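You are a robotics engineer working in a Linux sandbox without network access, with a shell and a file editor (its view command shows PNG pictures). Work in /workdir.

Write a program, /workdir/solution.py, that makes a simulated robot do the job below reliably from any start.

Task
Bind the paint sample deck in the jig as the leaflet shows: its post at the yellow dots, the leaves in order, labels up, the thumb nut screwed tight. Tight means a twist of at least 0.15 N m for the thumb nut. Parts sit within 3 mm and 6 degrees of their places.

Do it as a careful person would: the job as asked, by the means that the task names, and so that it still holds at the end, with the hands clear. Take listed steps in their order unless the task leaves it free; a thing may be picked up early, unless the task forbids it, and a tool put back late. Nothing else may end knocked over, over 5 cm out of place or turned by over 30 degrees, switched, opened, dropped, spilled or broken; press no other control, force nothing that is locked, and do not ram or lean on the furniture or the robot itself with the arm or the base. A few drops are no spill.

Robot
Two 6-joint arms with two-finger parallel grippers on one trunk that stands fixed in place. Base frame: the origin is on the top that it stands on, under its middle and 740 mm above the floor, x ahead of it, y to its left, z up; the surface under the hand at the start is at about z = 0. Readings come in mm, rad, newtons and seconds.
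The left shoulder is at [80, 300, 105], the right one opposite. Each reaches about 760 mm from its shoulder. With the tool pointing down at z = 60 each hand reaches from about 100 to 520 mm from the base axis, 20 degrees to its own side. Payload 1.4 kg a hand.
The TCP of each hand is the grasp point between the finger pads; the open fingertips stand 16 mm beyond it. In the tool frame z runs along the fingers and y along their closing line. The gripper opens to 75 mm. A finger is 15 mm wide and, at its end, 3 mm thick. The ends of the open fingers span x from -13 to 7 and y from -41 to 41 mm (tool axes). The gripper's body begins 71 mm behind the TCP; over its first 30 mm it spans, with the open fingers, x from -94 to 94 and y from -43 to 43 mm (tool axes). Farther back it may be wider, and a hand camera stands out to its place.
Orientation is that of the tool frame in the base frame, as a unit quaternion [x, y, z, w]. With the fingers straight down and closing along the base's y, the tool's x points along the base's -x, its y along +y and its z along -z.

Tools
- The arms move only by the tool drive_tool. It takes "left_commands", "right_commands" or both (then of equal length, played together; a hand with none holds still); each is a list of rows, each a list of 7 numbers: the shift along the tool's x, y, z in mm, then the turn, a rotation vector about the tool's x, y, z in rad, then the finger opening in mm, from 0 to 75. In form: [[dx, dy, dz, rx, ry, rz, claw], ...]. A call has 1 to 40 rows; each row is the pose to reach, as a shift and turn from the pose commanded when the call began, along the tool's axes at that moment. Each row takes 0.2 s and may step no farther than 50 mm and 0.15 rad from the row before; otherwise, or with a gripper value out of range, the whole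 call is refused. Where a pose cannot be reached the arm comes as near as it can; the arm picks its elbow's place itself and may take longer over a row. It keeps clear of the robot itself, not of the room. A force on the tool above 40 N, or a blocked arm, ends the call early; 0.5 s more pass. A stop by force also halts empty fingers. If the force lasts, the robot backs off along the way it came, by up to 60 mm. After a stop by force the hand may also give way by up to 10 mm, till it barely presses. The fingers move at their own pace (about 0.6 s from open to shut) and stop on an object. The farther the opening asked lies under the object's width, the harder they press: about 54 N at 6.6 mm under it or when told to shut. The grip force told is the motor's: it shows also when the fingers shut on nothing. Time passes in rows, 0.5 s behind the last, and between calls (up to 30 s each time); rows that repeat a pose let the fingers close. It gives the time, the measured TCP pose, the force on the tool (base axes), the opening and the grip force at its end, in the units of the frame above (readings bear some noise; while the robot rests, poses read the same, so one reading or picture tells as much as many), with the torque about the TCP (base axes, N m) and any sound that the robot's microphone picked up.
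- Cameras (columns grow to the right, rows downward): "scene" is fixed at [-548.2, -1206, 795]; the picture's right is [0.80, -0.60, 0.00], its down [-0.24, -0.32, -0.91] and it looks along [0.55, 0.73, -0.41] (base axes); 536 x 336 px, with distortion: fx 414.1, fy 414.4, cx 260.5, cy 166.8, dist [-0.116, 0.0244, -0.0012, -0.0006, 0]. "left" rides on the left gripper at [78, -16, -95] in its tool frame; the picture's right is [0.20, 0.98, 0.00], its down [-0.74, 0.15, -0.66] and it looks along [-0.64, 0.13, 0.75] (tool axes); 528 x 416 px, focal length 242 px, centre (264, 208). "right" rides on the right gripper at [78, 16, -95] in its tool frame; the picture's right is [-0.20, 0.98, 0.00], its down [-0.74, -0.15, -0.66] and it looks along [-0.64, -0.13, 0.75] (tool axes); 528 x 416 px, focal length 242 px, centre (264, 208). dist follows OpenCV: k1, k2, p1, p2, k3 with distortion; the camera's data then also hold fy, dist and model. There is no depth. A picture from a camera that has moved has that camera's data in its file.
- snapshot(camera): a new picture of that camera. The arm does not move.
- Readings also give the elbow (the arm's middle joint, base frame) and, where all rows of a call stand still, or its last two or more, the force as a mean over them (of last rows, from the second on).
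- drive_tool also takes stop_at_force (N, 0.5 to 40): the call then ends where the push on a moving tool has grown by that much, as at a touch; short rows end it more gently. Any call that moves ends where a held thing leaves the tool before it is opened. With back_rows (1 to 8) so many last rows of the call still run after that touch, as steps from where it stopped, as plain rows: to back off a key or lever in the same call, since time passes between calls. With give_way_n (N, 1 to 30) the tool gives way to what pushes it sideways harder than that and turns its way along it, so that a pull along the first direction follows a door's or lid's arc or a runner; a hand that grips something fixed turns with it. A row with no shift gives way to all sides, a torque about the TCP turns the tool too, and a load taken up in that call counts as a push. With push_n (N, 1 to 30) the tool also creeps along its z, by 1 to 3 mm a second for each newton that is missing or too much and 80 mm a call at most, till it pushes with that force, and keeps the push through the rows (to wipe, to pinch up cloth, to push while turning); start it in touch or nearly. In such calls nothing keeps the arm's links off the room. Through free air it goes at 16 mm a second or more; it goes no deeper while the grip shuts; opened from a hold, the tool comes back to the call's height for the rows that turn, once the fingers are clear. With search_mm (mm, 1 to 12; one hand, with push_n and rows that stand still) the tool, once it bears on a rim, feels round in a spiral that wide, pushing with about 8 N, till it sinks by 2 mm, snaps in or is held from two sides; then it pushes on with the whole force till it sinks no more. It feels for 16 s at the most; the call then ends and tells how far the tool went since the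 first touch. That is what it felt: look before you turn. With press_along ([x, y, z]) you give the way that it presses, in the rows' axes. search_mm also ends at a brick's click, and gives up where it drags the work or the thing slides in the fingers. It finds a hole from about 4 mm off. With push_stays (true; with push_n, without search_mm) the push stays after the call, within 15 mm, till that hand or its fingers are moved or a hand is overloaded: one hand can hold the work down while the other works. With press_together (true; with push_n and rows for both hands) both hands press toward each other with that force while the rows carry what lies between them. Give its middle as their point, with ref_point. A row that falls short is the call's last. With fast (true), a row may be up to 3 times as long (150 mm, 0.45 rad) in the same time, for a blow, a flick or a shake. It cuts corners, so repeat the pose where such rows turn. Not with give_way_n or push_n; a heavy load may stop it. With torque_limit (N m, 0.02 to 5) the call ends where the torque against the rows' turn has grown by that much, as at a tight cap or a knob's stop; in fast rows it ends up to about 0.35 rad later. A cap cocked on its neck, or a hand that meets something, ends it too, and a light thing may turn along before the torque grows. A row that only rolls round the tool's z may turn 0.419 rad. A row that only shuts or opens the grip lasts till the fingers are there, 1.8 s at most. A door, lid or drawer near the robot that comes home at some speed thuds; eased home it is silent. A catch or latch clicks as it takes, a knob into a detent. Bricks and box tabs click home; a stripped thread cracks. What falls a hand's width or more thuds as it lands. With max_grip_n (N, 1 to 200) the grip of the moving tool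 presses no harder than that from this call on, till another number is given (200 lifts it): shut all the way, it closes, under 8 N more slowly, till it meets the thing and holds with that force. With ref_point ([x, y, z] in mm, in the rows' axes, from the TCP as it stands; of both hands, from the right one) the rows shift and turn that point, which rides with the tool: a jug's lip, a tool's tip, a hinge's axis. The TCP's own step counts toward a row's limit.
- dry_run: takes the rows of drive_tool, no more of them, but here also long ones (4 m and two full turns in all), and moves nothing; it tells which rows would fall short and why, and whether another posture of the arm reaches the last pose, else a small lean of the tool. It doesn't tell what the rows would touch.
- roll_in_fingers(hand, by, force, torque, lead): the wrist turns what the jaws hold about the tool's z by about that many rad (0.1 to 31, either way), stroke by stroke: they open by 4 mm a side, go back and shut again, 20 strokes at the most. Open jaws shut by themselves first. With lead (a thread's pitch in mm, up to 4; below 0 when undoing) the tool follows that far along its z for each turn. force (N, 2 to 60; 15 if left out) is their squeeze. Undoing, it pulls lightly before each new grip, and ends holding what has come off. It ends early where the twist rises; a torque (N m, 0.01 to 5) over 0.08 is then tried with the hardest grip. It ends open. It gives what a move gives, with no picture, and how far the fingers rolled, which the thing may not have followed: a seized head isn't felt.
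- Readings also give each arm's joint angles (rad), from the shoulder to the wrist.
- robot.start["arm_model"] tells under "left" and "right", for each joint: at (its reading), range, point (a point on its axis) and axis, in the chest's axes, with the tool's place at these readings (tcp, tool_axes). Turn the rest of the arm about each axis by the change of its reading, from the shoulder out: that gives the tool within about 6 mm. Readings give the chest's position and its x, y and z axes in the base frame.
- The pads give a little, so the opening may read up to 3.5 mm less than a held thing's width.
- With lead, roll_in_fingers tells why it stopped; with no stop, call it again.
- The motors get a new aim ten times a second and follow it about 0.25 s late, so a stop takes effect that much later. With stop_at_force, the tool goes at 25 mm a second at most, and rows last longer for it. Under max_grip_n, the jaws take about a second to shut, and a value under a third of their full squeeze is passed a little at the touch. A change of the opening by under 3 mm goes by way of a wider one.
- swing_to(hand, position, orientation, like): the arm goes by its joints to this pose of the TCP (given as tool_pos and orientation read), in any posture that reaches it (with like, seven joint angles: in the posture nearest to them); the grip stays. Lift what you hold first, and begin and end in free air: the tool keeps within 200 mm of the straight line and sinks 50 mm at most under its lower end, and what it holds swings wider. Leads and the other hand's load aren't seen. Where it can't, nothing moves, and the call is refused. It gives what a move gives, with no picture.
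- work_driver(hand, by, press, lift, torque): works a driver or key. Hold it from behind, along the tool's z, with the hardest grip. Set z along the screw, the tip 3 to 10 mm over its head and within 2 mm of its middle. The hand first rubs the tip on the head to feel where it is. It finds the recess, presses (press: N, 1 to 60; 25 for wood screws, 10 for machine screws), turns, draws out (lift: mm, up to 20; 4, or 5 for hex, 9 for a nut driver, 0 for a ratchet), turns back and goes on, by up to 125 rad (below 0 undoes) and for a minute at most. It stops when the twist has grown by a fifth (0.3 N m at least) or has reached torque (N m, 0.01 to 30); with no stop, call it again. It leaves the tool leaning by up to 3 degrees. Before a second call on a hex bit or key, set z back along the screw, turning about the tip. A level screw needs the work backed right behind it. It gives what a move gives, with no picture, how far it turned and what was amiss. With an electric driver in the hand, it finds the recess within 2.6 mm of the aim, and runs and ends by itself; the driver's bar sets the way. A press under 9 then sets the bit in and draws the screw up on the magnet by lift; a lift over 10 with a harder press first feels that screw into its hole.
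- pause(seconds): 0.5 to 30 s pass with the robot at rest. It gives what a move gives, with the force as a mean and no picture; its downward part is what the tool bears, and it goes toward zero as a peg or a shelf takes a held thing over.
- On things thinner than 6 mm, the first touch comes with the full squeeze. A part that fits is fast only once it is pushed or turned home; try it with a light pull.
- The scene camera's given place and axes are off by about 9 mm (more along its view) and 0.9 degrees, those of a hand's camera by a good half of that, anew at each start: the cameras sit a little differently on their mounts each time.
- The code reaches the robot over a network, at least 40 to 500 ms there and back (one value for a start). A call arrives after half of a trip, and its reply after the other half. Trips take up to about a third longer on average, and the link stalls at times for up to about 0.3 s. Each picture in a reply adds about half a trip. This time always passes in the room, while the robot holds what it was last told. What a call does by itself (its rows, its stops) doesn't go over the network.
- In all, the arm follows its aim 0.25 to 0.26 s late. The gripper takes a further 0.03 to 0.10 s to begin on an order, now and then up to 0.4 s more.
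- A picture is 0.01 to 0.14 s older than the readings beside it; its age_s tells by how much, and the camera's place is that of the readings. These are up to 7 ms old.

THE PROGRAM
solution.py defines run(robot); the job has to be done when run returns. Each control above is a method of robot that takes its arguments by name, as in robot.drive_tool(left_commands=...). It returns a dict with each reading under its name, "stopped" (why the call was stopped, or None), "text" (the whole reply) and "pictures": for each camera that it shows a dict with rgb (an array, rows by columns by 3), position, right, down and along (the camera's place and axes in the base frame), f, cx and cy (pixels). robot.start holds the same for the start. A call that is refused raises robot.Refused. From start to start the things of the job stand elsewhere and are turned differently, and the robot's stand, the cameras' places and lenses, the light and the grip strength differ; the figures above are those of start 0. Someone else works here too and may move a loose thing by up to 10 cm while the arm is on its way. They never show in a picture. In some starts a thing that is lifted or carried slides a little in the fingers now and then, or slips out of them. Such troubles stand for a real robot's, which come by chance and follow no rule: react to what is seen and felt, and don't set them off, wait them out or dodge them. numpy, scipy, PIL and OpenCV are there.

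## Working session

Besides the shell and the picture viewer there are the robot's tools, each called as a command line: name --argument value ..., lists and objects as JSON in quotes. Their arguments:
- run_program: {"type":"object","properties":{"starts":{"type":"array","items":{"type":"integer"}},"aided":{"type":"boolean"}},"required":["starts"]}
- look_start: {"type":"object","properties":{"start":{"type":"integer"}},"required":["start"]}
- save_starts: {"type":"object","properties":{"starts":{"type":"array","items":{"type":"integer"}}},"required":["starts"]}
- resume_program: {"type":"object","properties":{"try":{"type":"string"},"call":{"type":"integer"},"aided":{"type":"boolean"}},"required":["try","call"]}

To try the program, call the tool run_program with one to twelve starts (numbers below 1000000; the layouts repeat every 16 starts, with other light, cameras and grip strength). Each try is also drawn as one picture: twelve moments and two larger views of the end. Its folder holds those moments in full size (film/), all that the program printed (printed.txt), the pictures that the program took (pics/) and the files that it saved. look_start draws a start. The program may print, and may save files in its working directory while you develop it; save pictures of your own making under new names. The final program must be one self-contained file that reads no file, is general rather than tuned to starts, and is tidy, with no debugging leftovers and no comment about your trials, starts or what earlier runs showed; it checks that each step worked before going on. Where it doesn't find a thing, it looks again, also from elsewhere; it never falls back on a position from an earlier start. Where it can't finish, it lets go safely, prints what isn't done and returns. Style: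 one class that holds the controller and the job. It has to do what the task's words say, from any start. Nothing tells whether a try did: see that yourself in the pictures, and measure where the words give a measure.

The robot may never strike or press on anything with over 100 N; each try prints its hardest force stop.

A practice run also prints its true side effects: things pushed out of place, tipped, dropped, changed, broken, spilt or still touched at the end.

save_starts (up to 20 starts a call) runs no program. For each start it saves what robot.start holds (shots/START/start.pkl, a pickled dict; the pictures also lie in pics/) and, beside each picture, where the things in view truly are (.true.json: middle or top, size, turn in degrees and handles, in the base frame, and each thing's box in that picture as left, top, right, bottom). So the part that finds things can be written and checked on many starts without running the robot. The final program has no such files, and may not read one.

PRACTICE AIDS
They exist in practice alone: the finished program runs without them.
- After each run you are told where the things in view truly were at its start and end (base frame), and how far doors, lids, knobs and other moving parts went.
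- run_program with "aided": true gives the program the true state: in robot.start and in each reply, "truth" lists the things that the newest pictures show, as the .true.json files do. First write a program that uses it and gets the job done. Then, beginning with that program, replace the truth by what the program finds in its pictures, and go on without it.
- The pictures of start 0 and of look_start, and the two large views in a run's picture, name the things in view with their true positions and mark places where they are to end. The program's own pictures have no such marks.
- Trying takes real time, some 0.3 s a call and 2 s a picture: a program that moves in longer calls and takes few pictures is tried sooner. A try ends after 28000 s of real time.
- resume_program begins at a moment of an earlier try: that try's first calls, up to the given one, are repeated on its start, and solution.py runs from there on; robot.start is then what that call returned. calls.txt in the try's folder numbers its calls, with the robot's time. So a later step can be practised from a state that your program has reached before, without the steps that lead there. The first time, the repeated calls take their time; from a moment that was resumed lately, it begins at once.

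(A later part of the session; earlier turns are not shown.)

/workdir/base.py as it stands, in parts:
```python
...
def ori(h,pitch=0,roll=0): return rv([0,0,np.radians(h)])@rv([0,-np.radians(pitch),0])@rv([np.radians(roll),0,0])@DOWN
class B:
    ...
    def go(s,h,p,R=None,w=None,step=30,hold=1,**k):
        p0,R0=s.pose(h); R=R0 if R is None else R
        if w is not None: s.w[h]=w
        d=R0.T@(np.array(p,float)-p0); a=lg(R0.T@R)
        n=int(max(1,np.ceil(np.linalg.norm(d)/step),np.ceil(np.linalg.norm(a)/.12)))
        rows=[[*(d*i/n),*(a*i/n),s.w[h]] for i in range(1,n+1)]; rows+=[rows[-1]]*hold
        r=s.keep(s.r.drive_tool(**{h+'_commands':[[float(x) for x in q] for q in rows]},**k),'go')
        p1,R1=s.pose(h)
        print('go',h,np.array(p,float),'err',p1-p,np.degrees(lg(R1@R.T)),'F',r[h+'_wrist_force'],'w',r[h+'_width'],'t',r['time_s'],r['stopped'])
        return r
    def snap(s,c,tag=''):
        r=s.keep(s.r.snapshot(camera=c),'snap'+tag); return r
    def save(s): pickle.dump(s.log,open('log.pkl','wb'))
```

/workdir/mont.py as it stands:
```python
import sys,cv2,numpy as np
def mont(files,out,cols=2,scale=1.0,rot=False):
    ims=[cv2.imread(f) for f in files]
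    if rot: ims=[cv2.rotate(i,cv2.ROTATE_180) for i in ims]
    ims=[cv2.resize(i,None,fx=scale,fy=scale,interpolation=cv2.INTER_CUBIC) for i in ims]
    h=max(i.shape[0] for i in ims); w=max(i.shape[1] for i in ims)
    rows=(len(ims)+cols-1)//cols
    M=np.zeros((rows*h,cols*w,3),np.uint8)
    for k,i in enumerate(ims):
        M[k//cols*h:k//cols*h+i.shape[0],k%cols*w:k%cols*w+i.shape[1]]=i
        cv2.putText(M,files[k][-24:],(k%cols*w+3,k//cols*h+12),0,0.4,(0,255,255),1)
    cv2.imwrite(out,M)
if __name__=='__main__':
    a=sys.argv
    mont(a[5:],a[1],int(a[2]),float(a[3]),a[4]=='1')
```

View /workdir/v/a.png

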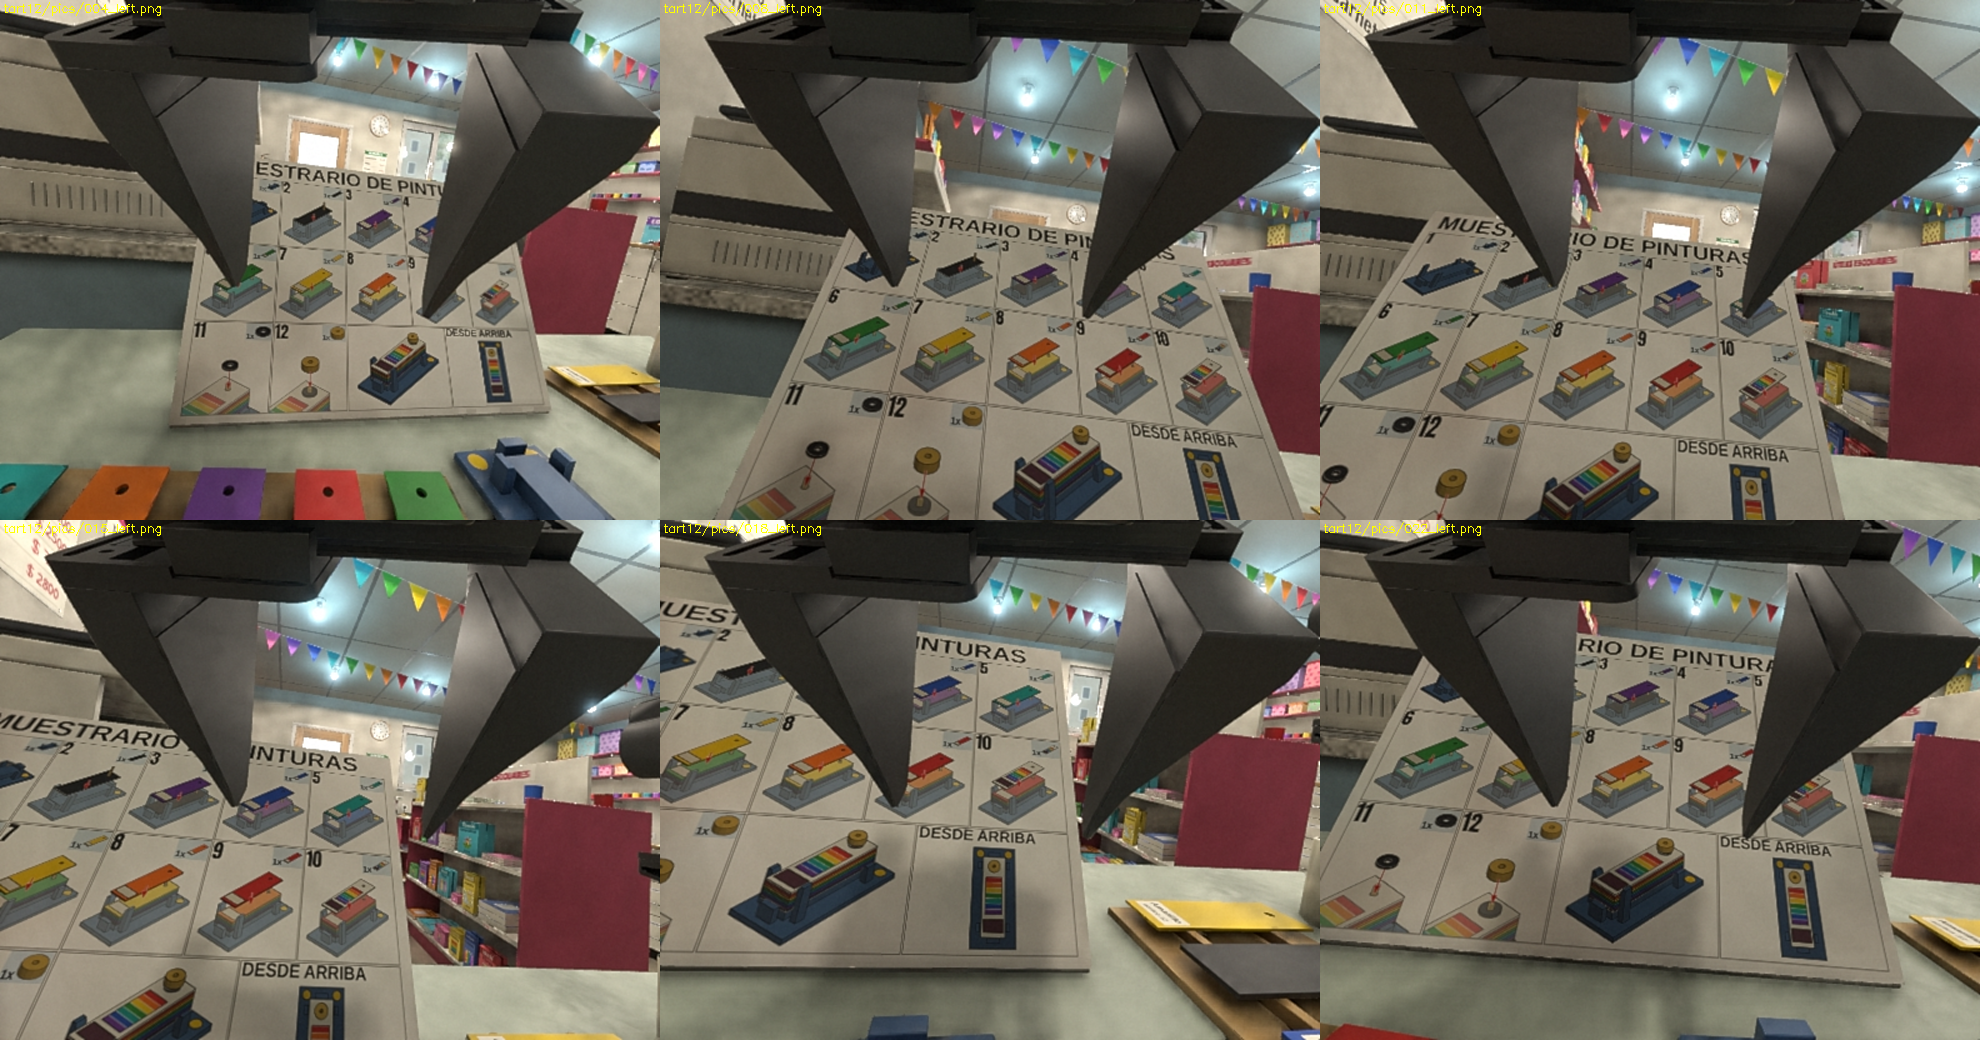

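```bash
cd /workdir; P=runs/004_start12/pics; python3 mont.py v/a.png 2 1.8 1 $P/029_left.png $P/032_left.png $P/036_left.png $P/039_left.png; python3 mont.py v/b.png 2 1.8 1 $P/*[469]_right.png $P/053_right.png
```

```text
(no output)
```

View /workdir/v/a.png

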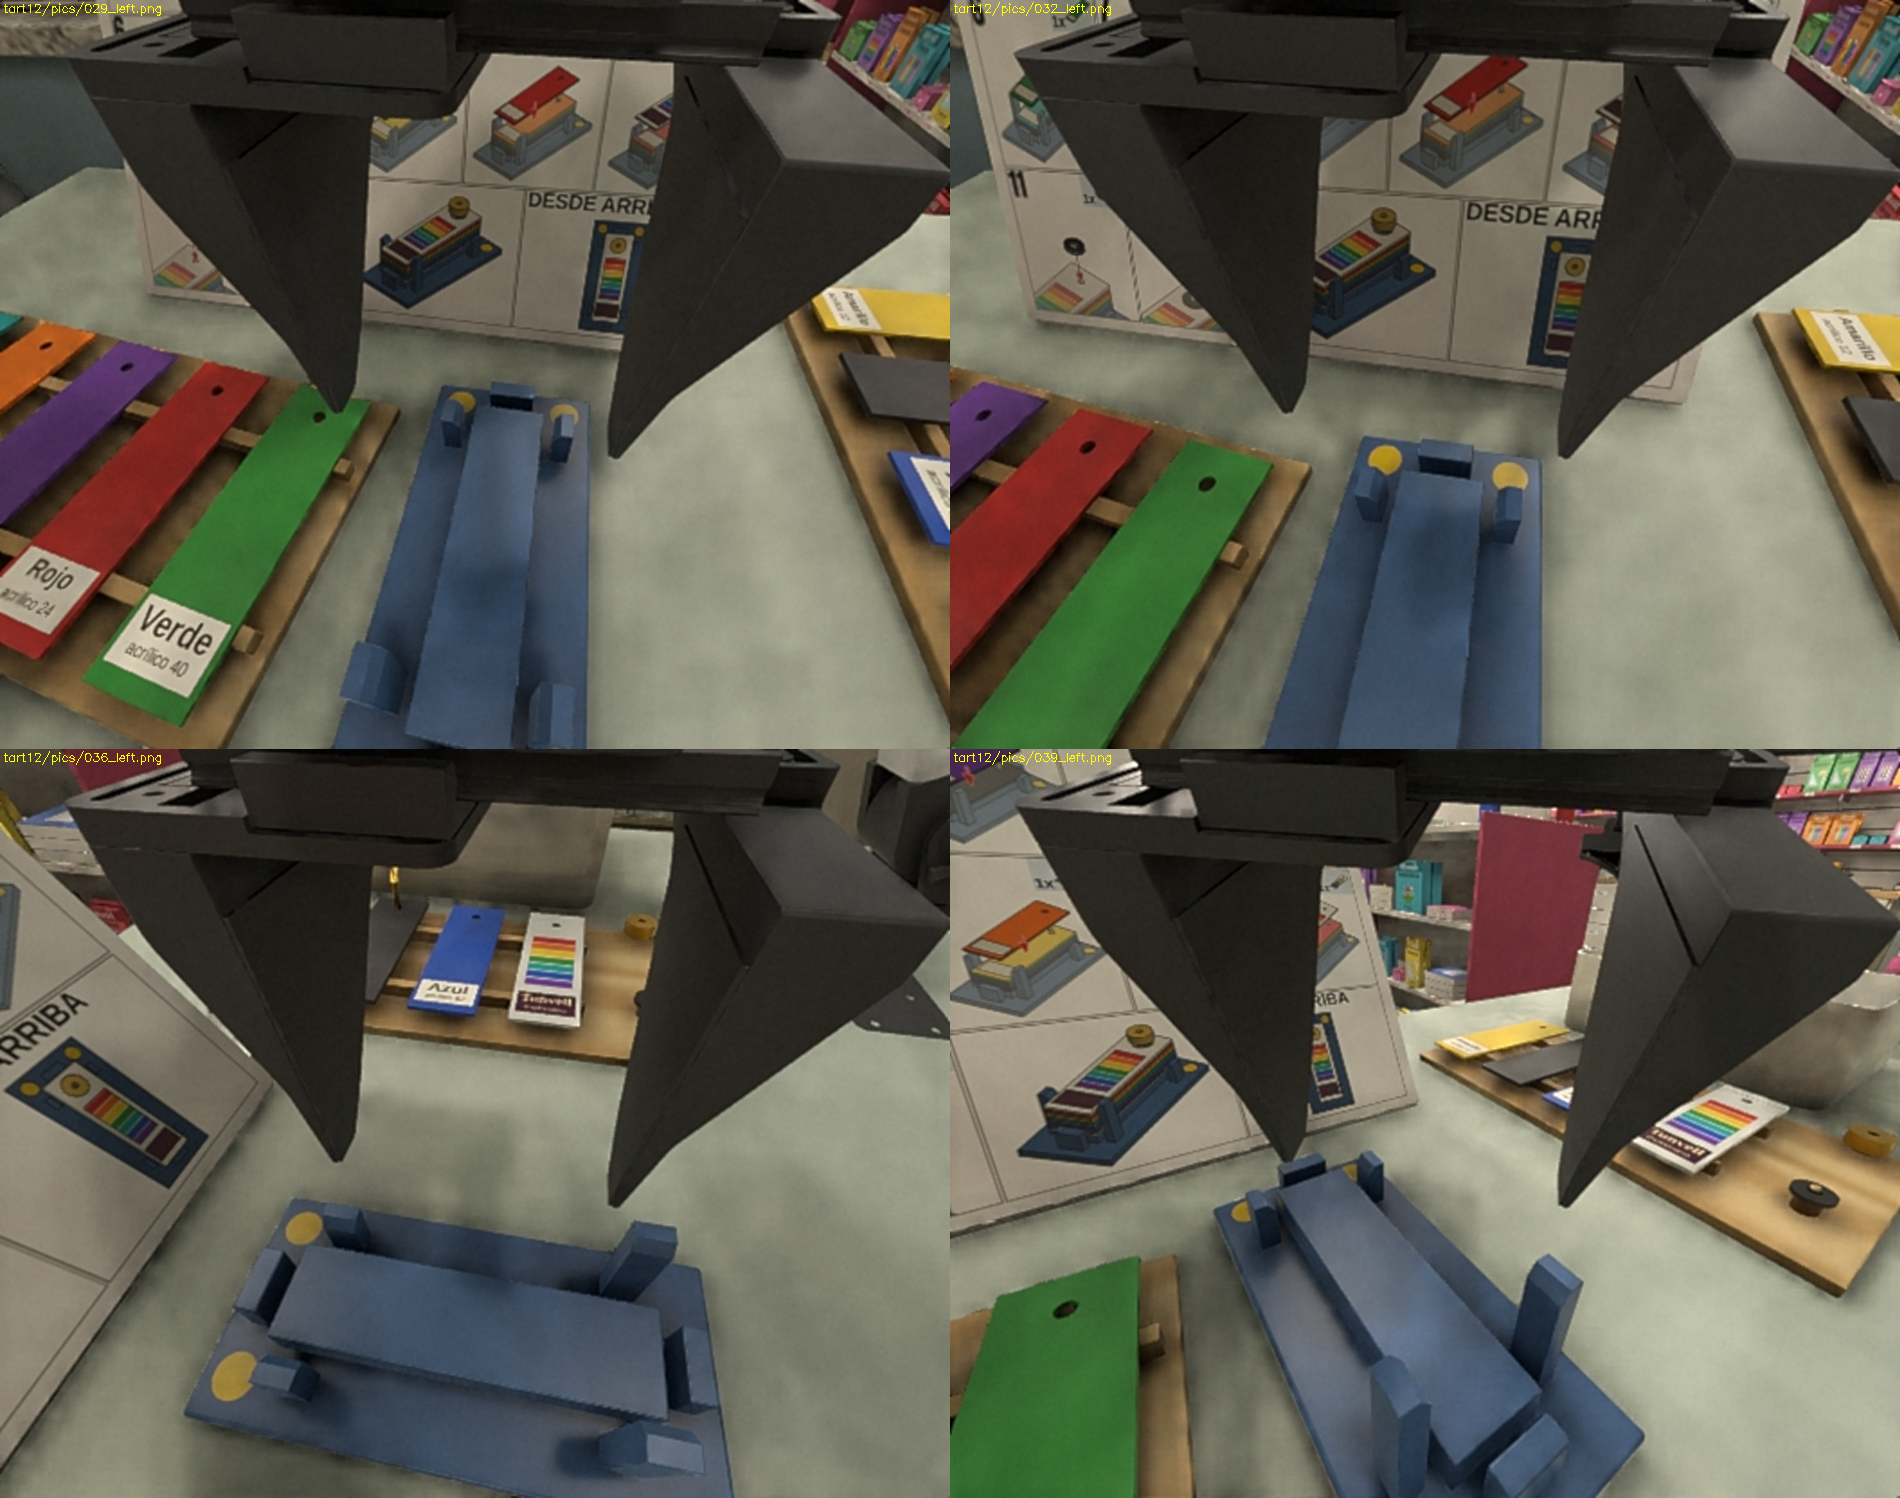

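View /workdir/v/b.png

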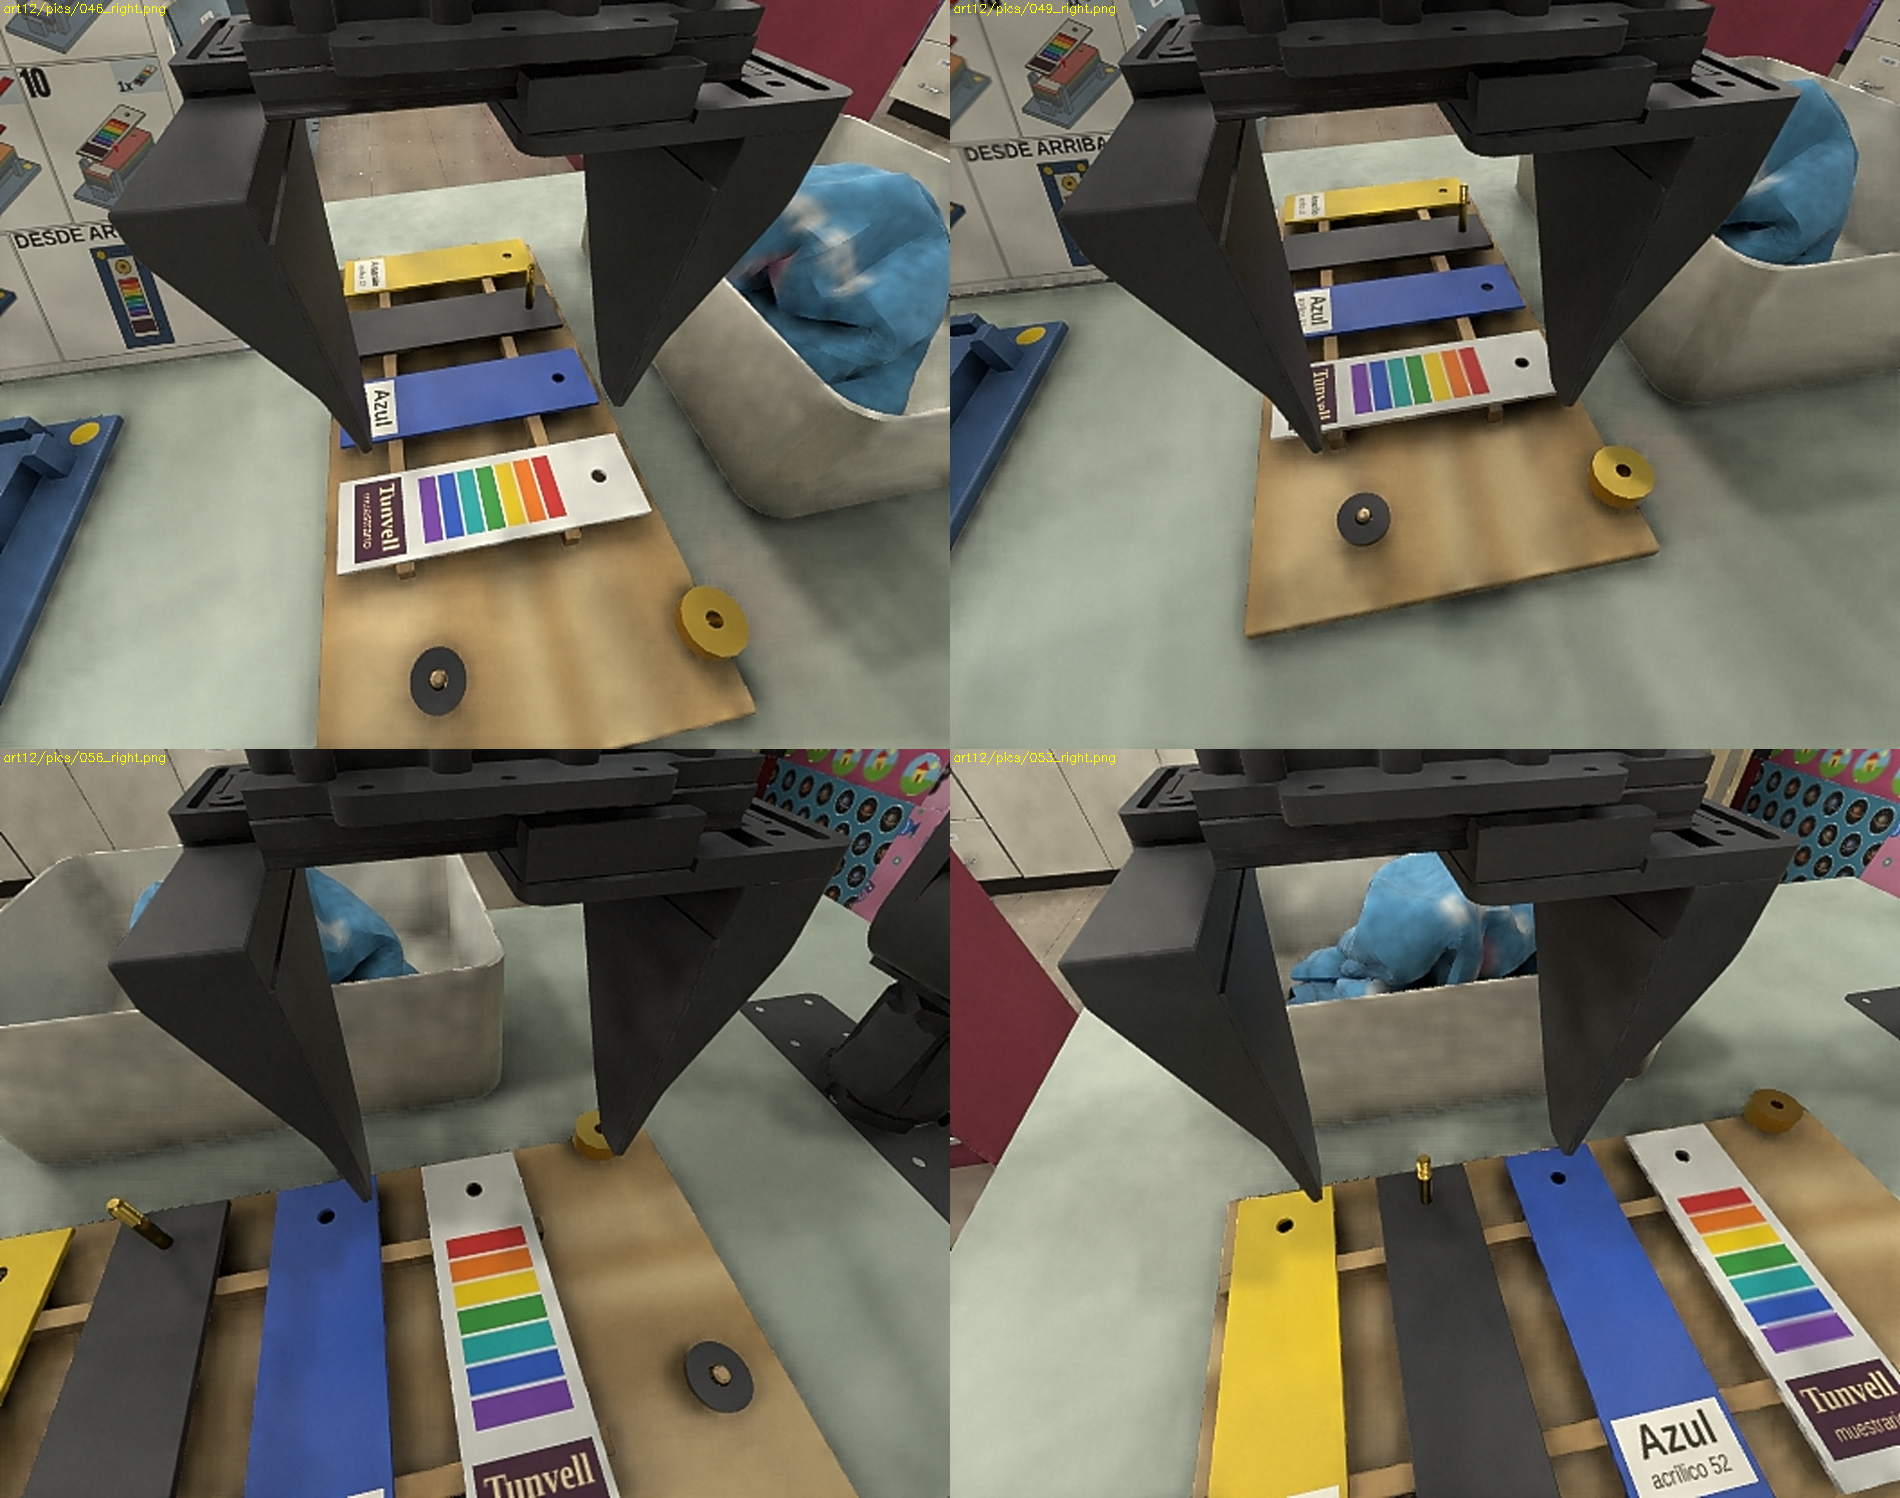

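```bash
cd /workdir; cat > zoom.py <<'E'
import sys,cv2,numpy as np
def crop(im,x0,y0,x1,y1,s,grid=True,gain=1.0):
    c=cv2.resize(np.clip(im[y0:y1,x0:x1]*gain,0,255).astype(np.uint8),None,fx=s,fy=s,interpolation=cv2.INTER_CUBIC)
    if grid:
        for x in range((x0//20+1)*20,x1,20):
            X=int((x-x0+.5)*s); cv2.line(c,(X,0),(X,8),(0,255,255)); cv2.putText(c,str(x),(X-12,20),0,.4,(0,255,255))
        for y in range((y0//20+1)*20,y1,20):
            Y=int((y-y0+.5)*s); cv2.line(c,(0,Y),(8,Y),(0,255,255)); cv2.putText(c,str(y),(10,Y+4),0,.4,(0,255,255))
    return c
def tile(cs,W=1900):
    rows=[];cur=[];w=0
    for c in cs:
        if w+c.shape[1]>W and cur: rows.append(cur);cur=[];w=0
        cur.append(c);w+=c.shape[1]
    rows.append(cur)
    H=sum(max(c.shape[0] for c in r) for r in rows); W=max(sum(c.shape[1] for c in r) for r in rows)
    M=np.zeros((H,W,3),np.uint8);y=0
    for r in rows:
        x=0
        for c in r: M[y:y+c.shape[0],x:x+c.shape[1]]=c;x+=c.shape[1]
        y+=max(c.shape[0] for c in r)
    return M
E
python3 -c "
from zoom import *
P='runs/004_start12/pics/'
r=lambda f:cv2.imread(P+f)[::-1,::-1]
cv2.imwrite('v/a.png',tile([crop(r('036_left.png'),90,240,420,416,5,gain=1.5),crop(r('039_left.png'),135,210,400,416,4,gain=1.5),crop(r('039_left.png'),445,195,528,275,6),crop(r('056_right.png'),45,235,115,290,5,gain=1.3)]))"
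```

```text
(no output)
```

View /workdir/v/a.png

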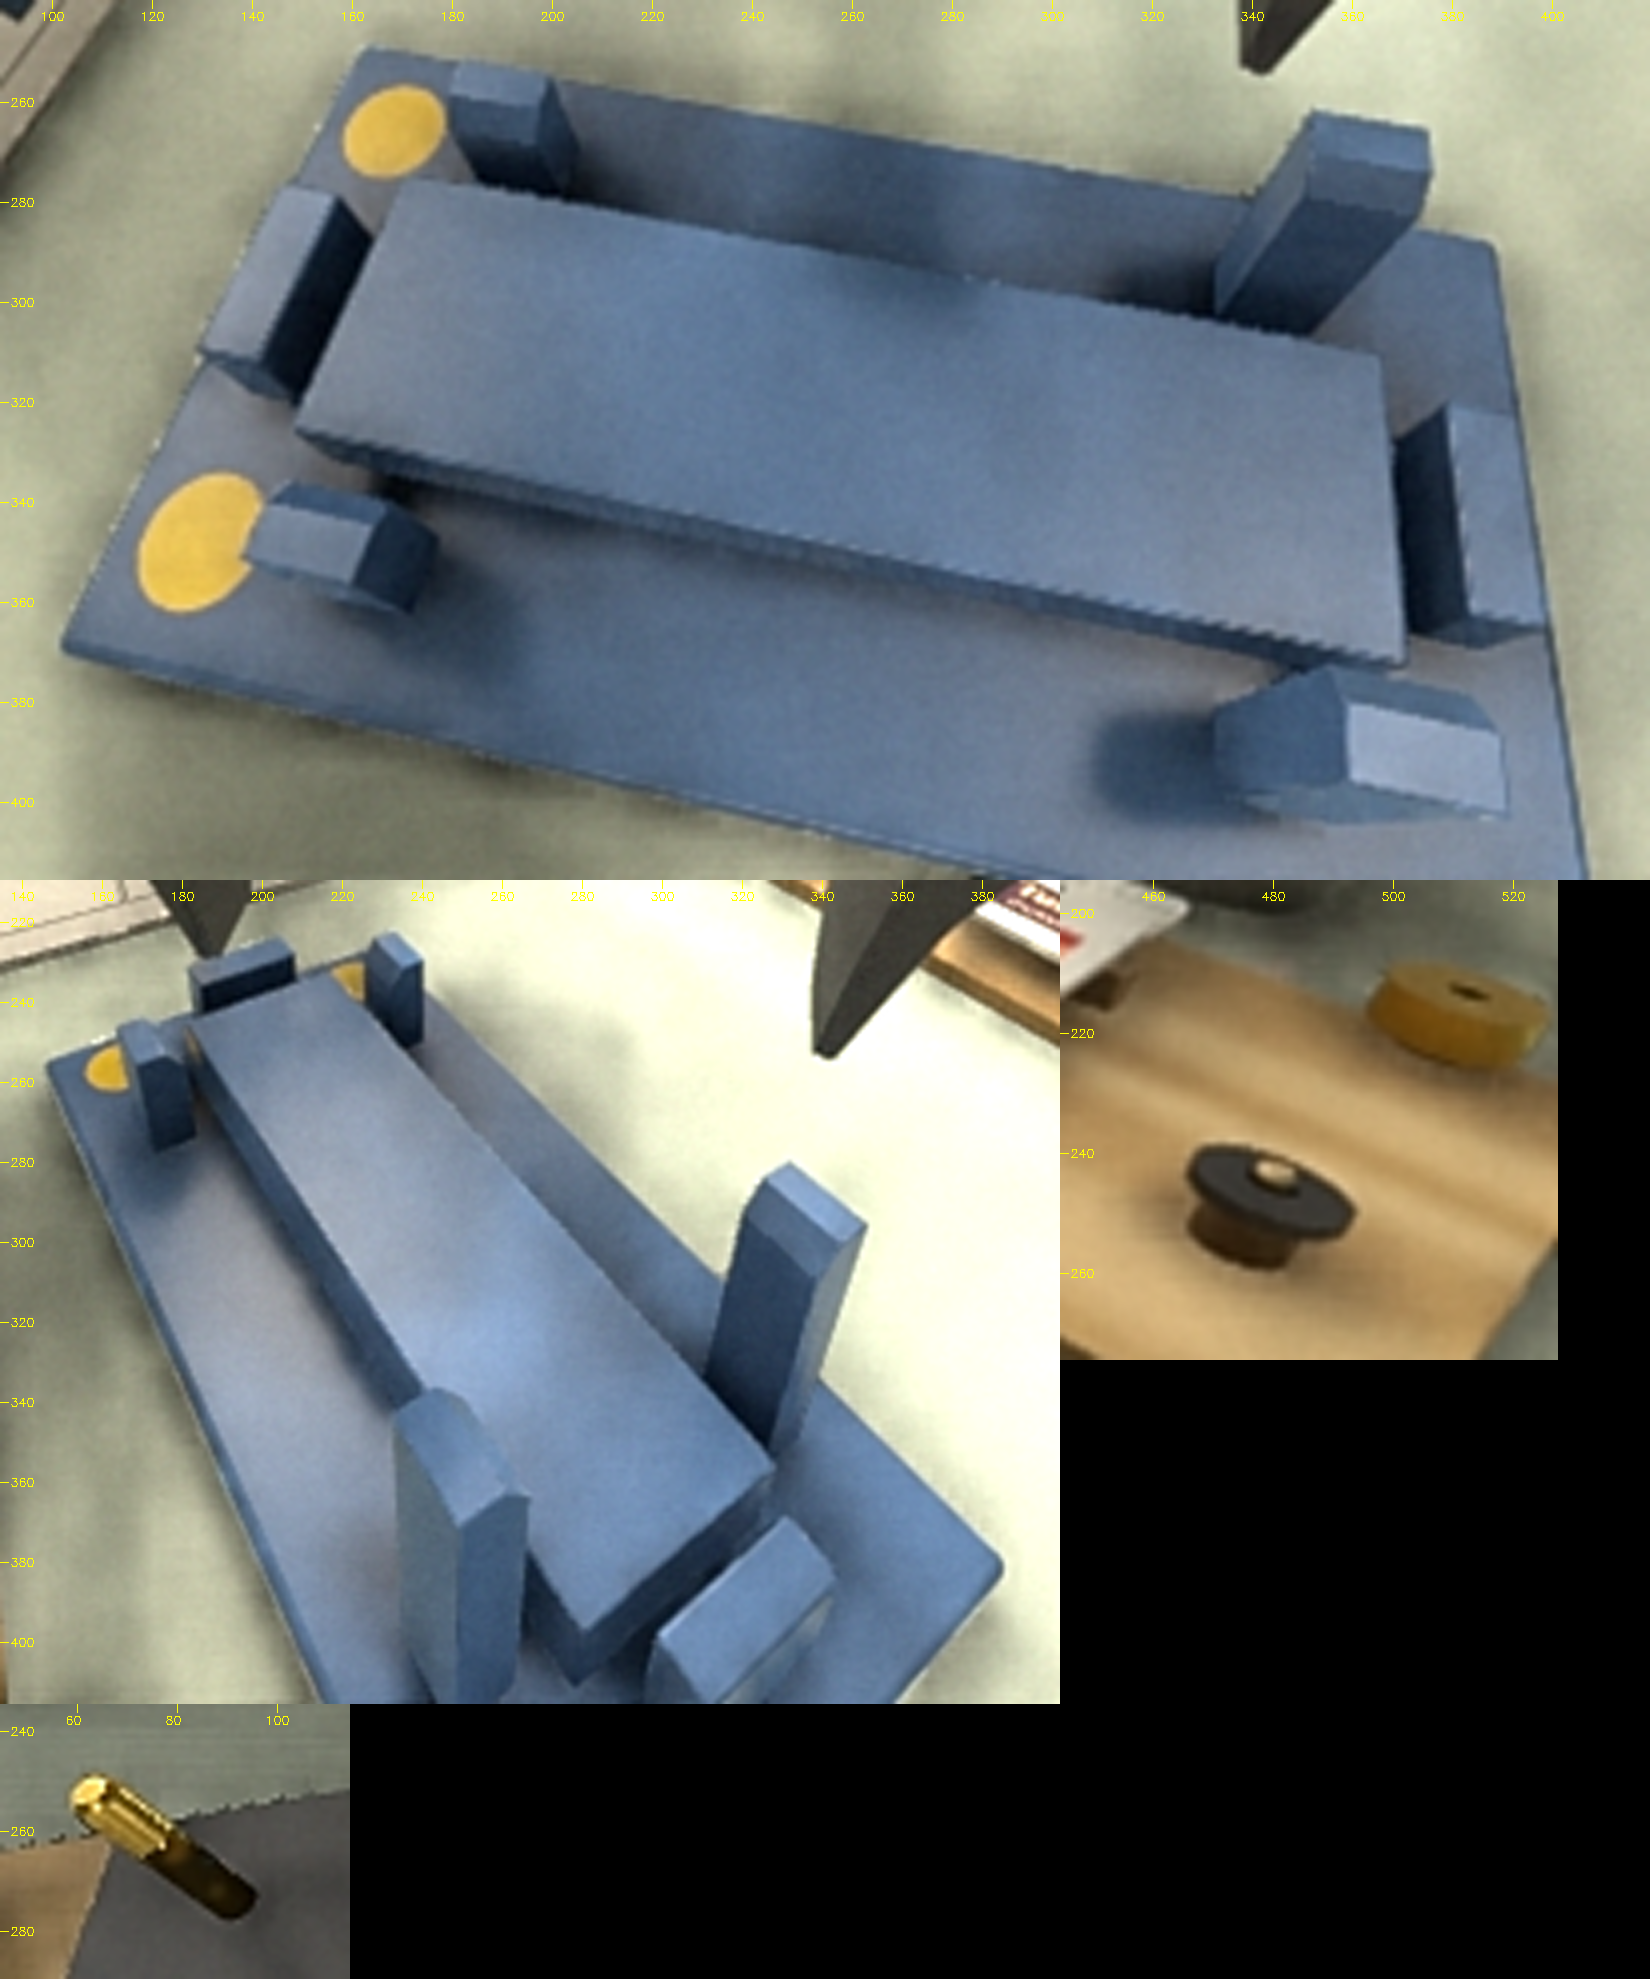

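```bash
cd /workdir; cat base.py > solution.py; cat >> solution.py <<'E'
def run(robot):
    b=B(robot); rng=np.random.default_rng(1)
    try:
        def look(h,p,R,w=75):
            b.go(h,p,R,w,hold=2); b.snap(h)
        b.go('left',[330,200,140],ori(0,0))
        for w in (75,46,26,0): look('left',[300,-10,130],ori(-30,10),w)
        for i in range(22):
            h=rng.uniform(-100,30); pt=rng.uniform(0,20); R=ori(h,pt,rng.uniform(-8,8))
            z=rng.uniform(95,135); d=-R[:,0]; d[2]=0
            p=np.array([330,50,z])+d*(rng.uniform(20,50)-pt*3.5)+np.r_[rng.uniform(-20,20,2),0]
            look('left',p,R)
        for p in ([360,160,90],[370,230,100],[360,300,70],[380,430,100]): look('left',p,ori(-7,0))
        look('left',[300,300,140],ori(0,0))
        for w in (75,46,26,0): look('right',[300,-50,120],ori(30,10),w)
        for i in range(22):
            h=rng.uniform(-30,100); pt=rng.uniform(12,25); R=ori(h,pt,rng.uniform(-8,8))
            z=rng.uniform(95,120); d=-R[:,0]; d[2]=0
            p=np.array([325,40,z])+d*(rng.uniform(20,50)-pt*3.)+np.r_[rng.uniform(-20,10,2),0]
            look('right',p,R)
        b.go('right',[330,-150,130],ori(0,0))
        for p,R in (([250,-180,60],ori(0,0)),([250,-290,60],ori(0,0)),([170,-280,60],ori(0,30)),([190,-180,60],ori(0,30)),([317,-250,80],ori(-90,0)),([385,-250,80],ori(-90,0)),([453,-250,90],ori(-90,0)),([515,-250,80],ori(-90,0)),([450,-260,85],ori(-30,10)),([430,-260,85],ori(0,20))):
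            look('right',p,R)
    finally: b.save()
E
sed -i "s/        print('go',h/        if r['stopped'] or np.linalg.norm(p1-p)>15: print('go',h/" solution.py
```

```text
(no output)
```

run_program --starts '[12,13]'

```text
start 12: the program ran to its end; ended at 177 s after 136 calls; force stops 0; side effects: none; picture: runs/005_start12/film.png
truly, at the start (base frame, mm): binding jig middle [330.0, 50.0, 31.0], turned -90.0 degrees; back cover middle [453.0, -213.0, 38.0], turned 180.0 degrees; purple sample leaf middle [342.0, 295.0, 20.0], turned -97.0 degrees; blue sample leaf middle [385.0, -213.0, 20.0], turned 180.0 degrees; teal sample leaf middle [359.0, 430.0, 20.0], turned -97.0 degrees; green sample leaf middle [325.0, 160.0, 20.0], turned -97.0 degrees; yellow sample leaf middle [521.0, -213.0, 20.0], turned 180.0 degrees; orange sample leaf middle [351.0, 363.0, 20.0], turned -97.0 degrees; red sample leaf middle [334.0, 228.0, 20.0], turned -97.0 degrees; front cover middle [317.0, -213.0, 20.0], turned 180.0 degrees; thumb nut middle [246.0, -292.0, 15.0], turned -107.0 degrees; leaf board middle [342.0, 295.0, 9.0], turned -97.0 degrees; cover board middle [385.0, -213.0, 12.0], turned 180.0 degrees; blue printed t-shirt middle [415.0, -437.0, 37.0], its own corners (two of the hem, then the upper outer ends) [[335.0, -445.0, 6.0], [408.0, -429.0, 5.0], [461.0, -537.0, 5.0], [359.0, -367.0, 5.0]], the middle of its top edge [507.0, -461.0, 6.0], 20% lying open; shirt tub middle [420.0, -450.0, 45.0], turned -90.0 degrees; sample deck leaflet middle [575.0, 137.0, 133.0], turned -91.0 degrees
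truly, at the end (base frame, mm): binding jig middle [330.0, 50.0, 31.0], turned -90.0 degrees; back cover middle [453.0, -213.0, 38.0], turned 180.0 degrees; purple sample leaf middle [342.0, 295.0, 20.0], turned -97.0 degrees; blue sample leaf middle [385.0, -213.0, 20.0], turned 180.0 degrees; teal sample leaf middle [359.0, 430.0, 20.0], turned -97.0 degrees; green sample leaf middle [325.0, 160.0, 20.0], turned -97.0 degrees; yellow sample leaf middle [521.0, -213.0, 20.0], turned 180.0 degrees; orange sample leaf middle [351.0, 363.0, 20.0], turned -97.0 degrees; red sample leaf middle [334.0, 228.0, 20.0], turned -97.0 degrees; front cover middle [317.0, -213.0, 20.0], turned 180.0 degrees; thumb nut middle [246.0, -292.0, 15.0], turned -107.0 degrees; cover board middle [385.0, -213.0, 12.0], turned 180.0 degrees; leaf board middle [342.0, 295.0, 9.0], turned -97.0 degrees; blue printed t-shirt middle [415.0, -437.0, 37.0], its own corners (two of the hem, then the upper outer ends) [[335.0, -445.0, 6.0], [408.0, -429.0, 5.0], [461.0, -537.0, 5.0], [359.0, -367.0, 5.0]], the middle of its top edge [507.0, -461.0, 6.0], 20% lying open; shirt tub middle [420.0, -450.0, 45.0], turned -90.0 degrees; sample deck leaflet middle [575.0, 137.0, 133.0], turned -91.0 degrees
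go right [ 170. -280.   60.] err [52.6 -4.4  0.6] [ 0.7 20.   0.3] F [3.7, -1.7, 2.4] w 74.8 t 159.3 None

start 13: the program ran to its end; ended at 191 s after 136 calls; force stops 0; side effects: none; picture: runs/005_start13/film.png
truly, at the start (base frame, mm): binding jig middle [330.0, 50.0, 31.0], turned -90.0 degrees; back cover middle [453.0, -213.0, 38.0], turned 180.0 degrees; purple sample leaf middle [313.0, 295.0, 20.0], turned -91.0 degrees; blue sample leaf middle [385.0, -213.0, 20.0], turned 180.0 degrees; teal sample leaf middle [314.0, 431.0, 20.0], turned -91.0 degrees; green sample leaf middle [311.0, 159.0, 20.0], turned -91.0 degrees; yellow sample leaf middle [521.0, -213.0, 20.0], turned 180.0 degrees; orange sample leaf middle [314.0, 363.0, 20.0], turned -91.0 degrees; red sample leaf middle [312.0, 227.0, 20.0], turned -91.0 degrees; front cover middle [317.0, -213.0, 20.0], turned 180.0 degrees; black washer middle [247.0, -178.0, 20.0], turned 180.0 degrees; thumb nut middle [220.0, -265.0, 15.0], turned 68.0 degrees; cover board middle [385.0, -213.0, 12.0], turned 180.0 degrees; leaf board middle [313.0, 295.0, 9.0], turned -91.0 degrees; blue printed t-shirt middle [415.0, -437.0, 37.0], its own corners (two of the hem, then the upper outer ends) [[335.0, -445.0, 6.0], [408.0, -429.0, 5.0], [461.0, -537.0, 5.0], [359.0, -367.0, 5.0]], the middle of its top edge [507.0, -461.0, 6.0], 20% lying open; shirt tub middle [420.0, -450.0, 45.0], turned -90.0 degrees
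truly, at the end (base frame, mm): binding jig middle [330.0, 50.0, 31.0], turned -90.0 degrees; back cover middle [453.0, -213.0, 38.0], turned 180.0 degrees; purple sample leaf middle [313.0, 295.0, 20.0], turned -91.0 degrees; blue sample leaf middle [385.0, -213.0, 20.0], turned 180.0 degrees; teal sample leaf middle [314.0, 431.0, 20.0], turned -91.0 degrees; green sample leaf middle [311.0, 159.0, 20.0], turned -91.0 degrees; yellow sample leaf middle [521.0, -213.0, 20.0], turned 180.0 degrees; orange sample leaf middle [314.0, 363.0, 20.0], turned -91.0 degrees; red sample leaf middle [312.0, 227.0, 20.0], turned -91.0 degrees; front cover middle [317.0, -213.0, 20.0], turned 180.0 degrees; black washer middle [247.0, -178.0, 20.0], turned 180.0 degrees; thumb nut middle [220.0, -265.0, 15.0], turned 68.0 degrees; cover board middle [385.0, -213.0, 12.0], turned 180.0 degrees; leaf board middle [313.0, 295.0, 9.0], turned -91.0 degrees; blue printed t-shirt middle [415.0, -437.0, 37.0], its own corners (two of the hem, then the upper outer ends) [[335.0, -445.0, 6.0], [408.0, -429.0, 5.0], [461.0, -537.0, 5.0], [359.0, -367.0, 5.0]], the middle of its top edge [507.0, -461.0, 6.0], 20% lying open; shirt tub middle [420.0, -450.0, 45.0], turned -90.0 degrees
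go right [ 170. -280.   60.] err [53.9 -7.   1.1] [ 0.6 20.1  0.3] F [3.4, -1.3, 2.4] w 74.5 t 171.6 None
```

```bash
cd /workdir; mkdir -p src; cat > src/10_geom.py <<'E'
import itertools

import cv2
import numpy as np
from scipy.spatial import ConvexHull
from scipy.spatial.transform import Rotation

# ---------------------------------------------------------------- poses (4 x 4 matrices, mm and rad)

UP = np.array([0.0, 0.0, 1.0])


def turn(vector):
    return cv2.Rodrigues(np.asarray(vector, float))[0]


def turn_of(matrix):
    return Rotation.from_matrix(matrix).as_rotvec()


def pose(place=(0, 0, 0), axes=None):
    T = np.eye(4)
    T[:3, 3] = place
    if axes is not None:
        T[:3, :3] = axes
    return T


def flat(x, y, z, heading=0.0):
    return pose((x, y, z), turn((0, 0, heading)))


def inverse(T):
    return pose(-T[:3, :3].T @ T[:3, 3], T[:3, :3].T)


def carry(T, points):
    return np.asarray(points, float) @ T[:3, :3].T + T[:3, 3]


def nudge(step):
    return pose(step[:3], turn(step[3:]))


def step_of(T):
    return np.r_[T[:3, 3], turn_of(T[:3, :3])]


def heading_of(T):
    return np.arctan2(T[1, 0], T[0, 0])


def wrap(angle):
    return (angle + np.pi) % (2 * np.pi) - np.pi


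def unit(v):
    return v / np.maximum(np.linalg.norm(v, axis=-1, keepdims=True), 1e-9)


# ---------------------------------------------------------------- edge models

def box(x, y, z):
    return np.array(list(itertools.product(x, y, z)), float)


def ring(x, y, z, radius, n=24):
    a = np.arange(n) * 2 * np.pi / n
    return np.c_[x + radius * np.cos(a), y + radius * np.sin(a), np.full(n, float(z))]


class Shape:
    """Convex solids and marks on them, kept as points along their edges."""

    def __init__(self):
        self.solids = []
        self.point, self.along, self.face_a, self.face_b = (np.zeros((0, 3)) for _ in range(4))
        self.tag = np.zeros(0, "U8")
        self.smooth = np.zeros(0, bool)

    def edge(self, p, q, face_a, face_b, tag, spacing, smooth=False):
        n = max(1, int(np.linalg.norm(q - p) / spacing))
        self.point = np.r_[self.point, p + np.outer((np.arange(n) + 0.5) / n, q - p)]
        self.along = np.r_[self.along, np.tile(unit(q - p), (n, 1))]
        self.face_a = np.r_[self.face_a, np.tile(face_a, (n, 1))]
        self.face_b = np.r_[self.face_b, np.tile(face_b, (n, 1))]
        self.tag = np.r_[self.tag, [tag] * n]
        self.smooth = np.r_[self.smooth, [smooth] * n]

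    def solid(self, corners, tag="", spacing=3.0):
        hull = ConvexHull(corners)
        self.solids.append((np.unique(hull.equations.round(6), axis=0), np.asarray(corners, float)))
        if not tag:
            return self
        for i, others in enumerate(hull.neighbors):
            for k, j in enumerate(others):
                a, b = hull.equations[i, :3], hull.equations[j, :3]
                if i < j and a @ b < 0.9999:
                    p, q = hull.points[np.delete(hull.simplices[i], k)]
                    self.edge(p, q, a, b, tag, spacing, smooth=a @ b > 0.94)
        return self

    def mark(self, outline, tag, spacing=3.0):
        for p, q in zip(outline, np.roll(outline, -1, 0)):
            self.edge(np.asarray(p, float), np.asarray(q, float), UP, UP, tag, spacing)
        return self

    def hides(self, points, eye):
        """Which points lie behind one of the solids, seen from the eye (all in the shape's frame)."""
        hidden = np.zeros(len(points), bool)
        ray = eye - points
        for planes, _ in self.solids:
            depth = points @ planes[:, :3].T + planes[:, 3] + 0.05
            rate = ray @ planes[:, :3].T
            rate = np.where(np.abs(rate) < 1e-9, 1e-9, rate)
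            t = -depth / rate
            enter = np.where(rate < 0, t, 0).max(1).clip(0)
            leave = np.where(rate > 0, t, 1).min(1).clip(None, 1)
            hidden |= enter < leave
        return hidden
E
cat > geo1.py <<'E'
exec(open('src/10_geom.py').read())
import pickle
from scipy.optimize import least_squares
np.set_printoptions(precision=2,suppress=True,linewidth=200)
def cam(p): return pose(p['position'],Rotation.from_matrix(np.array([p['right'],p['down'],p['along']]).T).as_matrix())
L=[r for t,r in pickle.load(open('runs/004_start12/log.pkl','rb')) if t.startswith('snap')]
P=dict(h=5,dx=78,dy=33,bx=73,by=18,bz=18,e0=79,e1=86,ey=12,ez=27,sx0=48,sx1=62,sy0=24,sy1=27,sy2=33,sz=29,sc=23,tx0=-48,tx1=-62,ty0=24,ty1=27,ty2=33,tz=61,tc=55)
A="""95,-45,h:362,46; -95,-45,h:1494,243; 95,45,h:62,642; dx,-dy,h:394,131; dx,dy,h:201,542; bx,-by,bz:405,180; -bx,-by,bz:1380,356; -bx,by,bz:1406,662; bx,by,bz:297,430;
e1,-ey,ez:290,187; e0,-ey,ez:335,195; e1,ey,ez:202,348; e0,ey,ez:250,357; -e0,-ey,ez:1448,404; -e1,-ey,ez:1512,415; -e0,ey,ez:1468,614; -e1,ey,ez:1542,630;
sx1,sy2,sz:243,553; sx0,sy2,sz:350,578; sx1,sy1,sz:263,505; sx0,sy1,sz:368,525; sx1,sy0,sc:290,481; sx0,sy0,sc:393,503; sx0,sy0,h:440,540; sx0,sy2,h:412,614;
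tx0,ty2,tz:1350,787; tx1,ty2,tz:1508,812; tx0,ty1,tz:1346,705; tx1,ty1,tz:1500,735; tx0,ty0,tc:1327,666; tx1,ty0,tc:1468,693; tx0,ty2,h:1215,780; tx0,ty0,h:1216,718;
tx0,-ty2,tz:1313,110; tx1,-ty2,tz:1428,130; tx0,-ty1,tz:1316,145; tx1,-ty1,tz:1432,165; tx0,-ty0,tc:1306,192; tx1,-ty0,tc:1420,213; sx1,-sy2,sz:462,60; sx0,-sy2,sz:555,74; sx0,-sy0,sc:536,122"""
Bq="""95,45,h:47,1064; -95,-45,h:1004,1562; bx,by,bz:186,1028; bx,-by,bz:330,980; -bx,-by,bz:775,1467; -bx,by,bz:582,1634; -bx,by,h:578,1686; -e0,-ey,ez:785,1517; -e1,-ey,ez:836,1576; -e0,ey,ez:655,1636;
tx0,-ty2,tz:790,1161; tx1,-ty2,tz:867,1225; tx0,-ty1,tz:765,1177; tx1,-ty1,tz:840,1244; tx0,-ty0,tc:744,1212; tx1,-ty0,tc:815,1276; tx1,ty0,tc:528,1496; tx1,ty2,tz:459,1524; tx0,ty2,tz:392,1412; e1,ey,ez:190,968; e1,-ey,ez:283,938; sx0,sy2,h:160,1153; sx0,sy0,h:196,1135;sx0,-sy2,h:423,1043;sx0,-sy2,sz:421,954"""
obs=[]
for txt,k,(x0,y0,s,oy) in ((A,9,(90,240,5,0)),(Bq,10,(135,210,4,880))):
    for it in txt.split(';'):
        e,uv=it.strip().split(':'); u,v=map(float,uv.split(','))
        obs.append((k,e,527-(x0+u/s-.5),415-(y0+(v-oy)/s-.5)))
keys=[k for k in P if k!='tz']
def res(x):
    p=dict(P,**dict(zip(keys,x[12:]))); r=[]
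    for k,e,u,v in obs:
        T=inverse(cam(L[k]['pictures']['left'])@nudge(x[(k-9)*6:(k-9)*6+6]))@flat(330,50,0)
        q=carry(T,eval(e,{},p)); r+=[241.6*q[0]/q[2]+263.5-u,241.6*q[1]/q[2]+207.5-v]
    return np.array(r)
o=least_squares(res,np.r_[np.zeros(12),[P[k] for k in keys]],loss='soft_l1')
print(np.std(o.fun),np.abs(o.fun).max()); print({k:round(v,1) for k,v in zip(keys,o.x[12:].tolist())})
for k in (0,1): print(o.x[k*6:k*6+3],np.degrees(o.x[k*6+3:k*6+6]))
E
python3 geo1.py
```

```text
0.6197057476089715 2.8737631282641587
{'h': 9.0, 'dx': 83.5, 'dy': 30.7, 'bx': 70.5, 'by': 17.6, 'bz': 24.3, 'e0': 77.1, 'e1': 85.1, 'ey': 11.7, 'ez': 28.9, 'sx0': 51.7, 'sx1': 64.9, 'sy0': 24.6, 'sy1': 27.8, 'sy2': 32.9, 'sz': 35.3, 'sc': 31.9, 'tx0': -52.0, 'tx1': -65.5, 'ty0': 24.2, 'ty1': 27.7, 'ty2': 33.0, 'tc': 56.1}
[ 5.03 -0.76  8.31] [ 1.68 -0.62  1.17]
[ 3.98 -0.42  8.96] [ 1.35 -0.27  2.42]
```

```bash
cd /workdir; python3 -c "
from zoom import *
import glob
f=sorted(glob.glob('runs/005_start13/pics/*left.png'))[1:5]; g=sorted(glob.glob('runs/005_start13/pics/*right.png'))[1:5]
r=lambda f:(255*(cv2.imread(f)[::-1,::-1]/255.)**.55)
cv2.imwrite('v/a.png',tile([crop(r(f[0]),0,0,528,280,3),crop(r(f[3]),100,0,528,280,3)],1900))
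print(f,g)"
```

```text
['runs/005_start13/pics/003_left.png', 'runs/005_start13/pics/006_left.png', 'runs/005_start13/pics/008_left.png', 'runs/005_start13/pics/010_left.png'] ['runs/005_start13/pics/078_right.png', 'runs/005_start13/pics/081_right.png', 'runs/005_start13/pics/083_right.png', 'runs/005_start13/pics/085_right.png']
```

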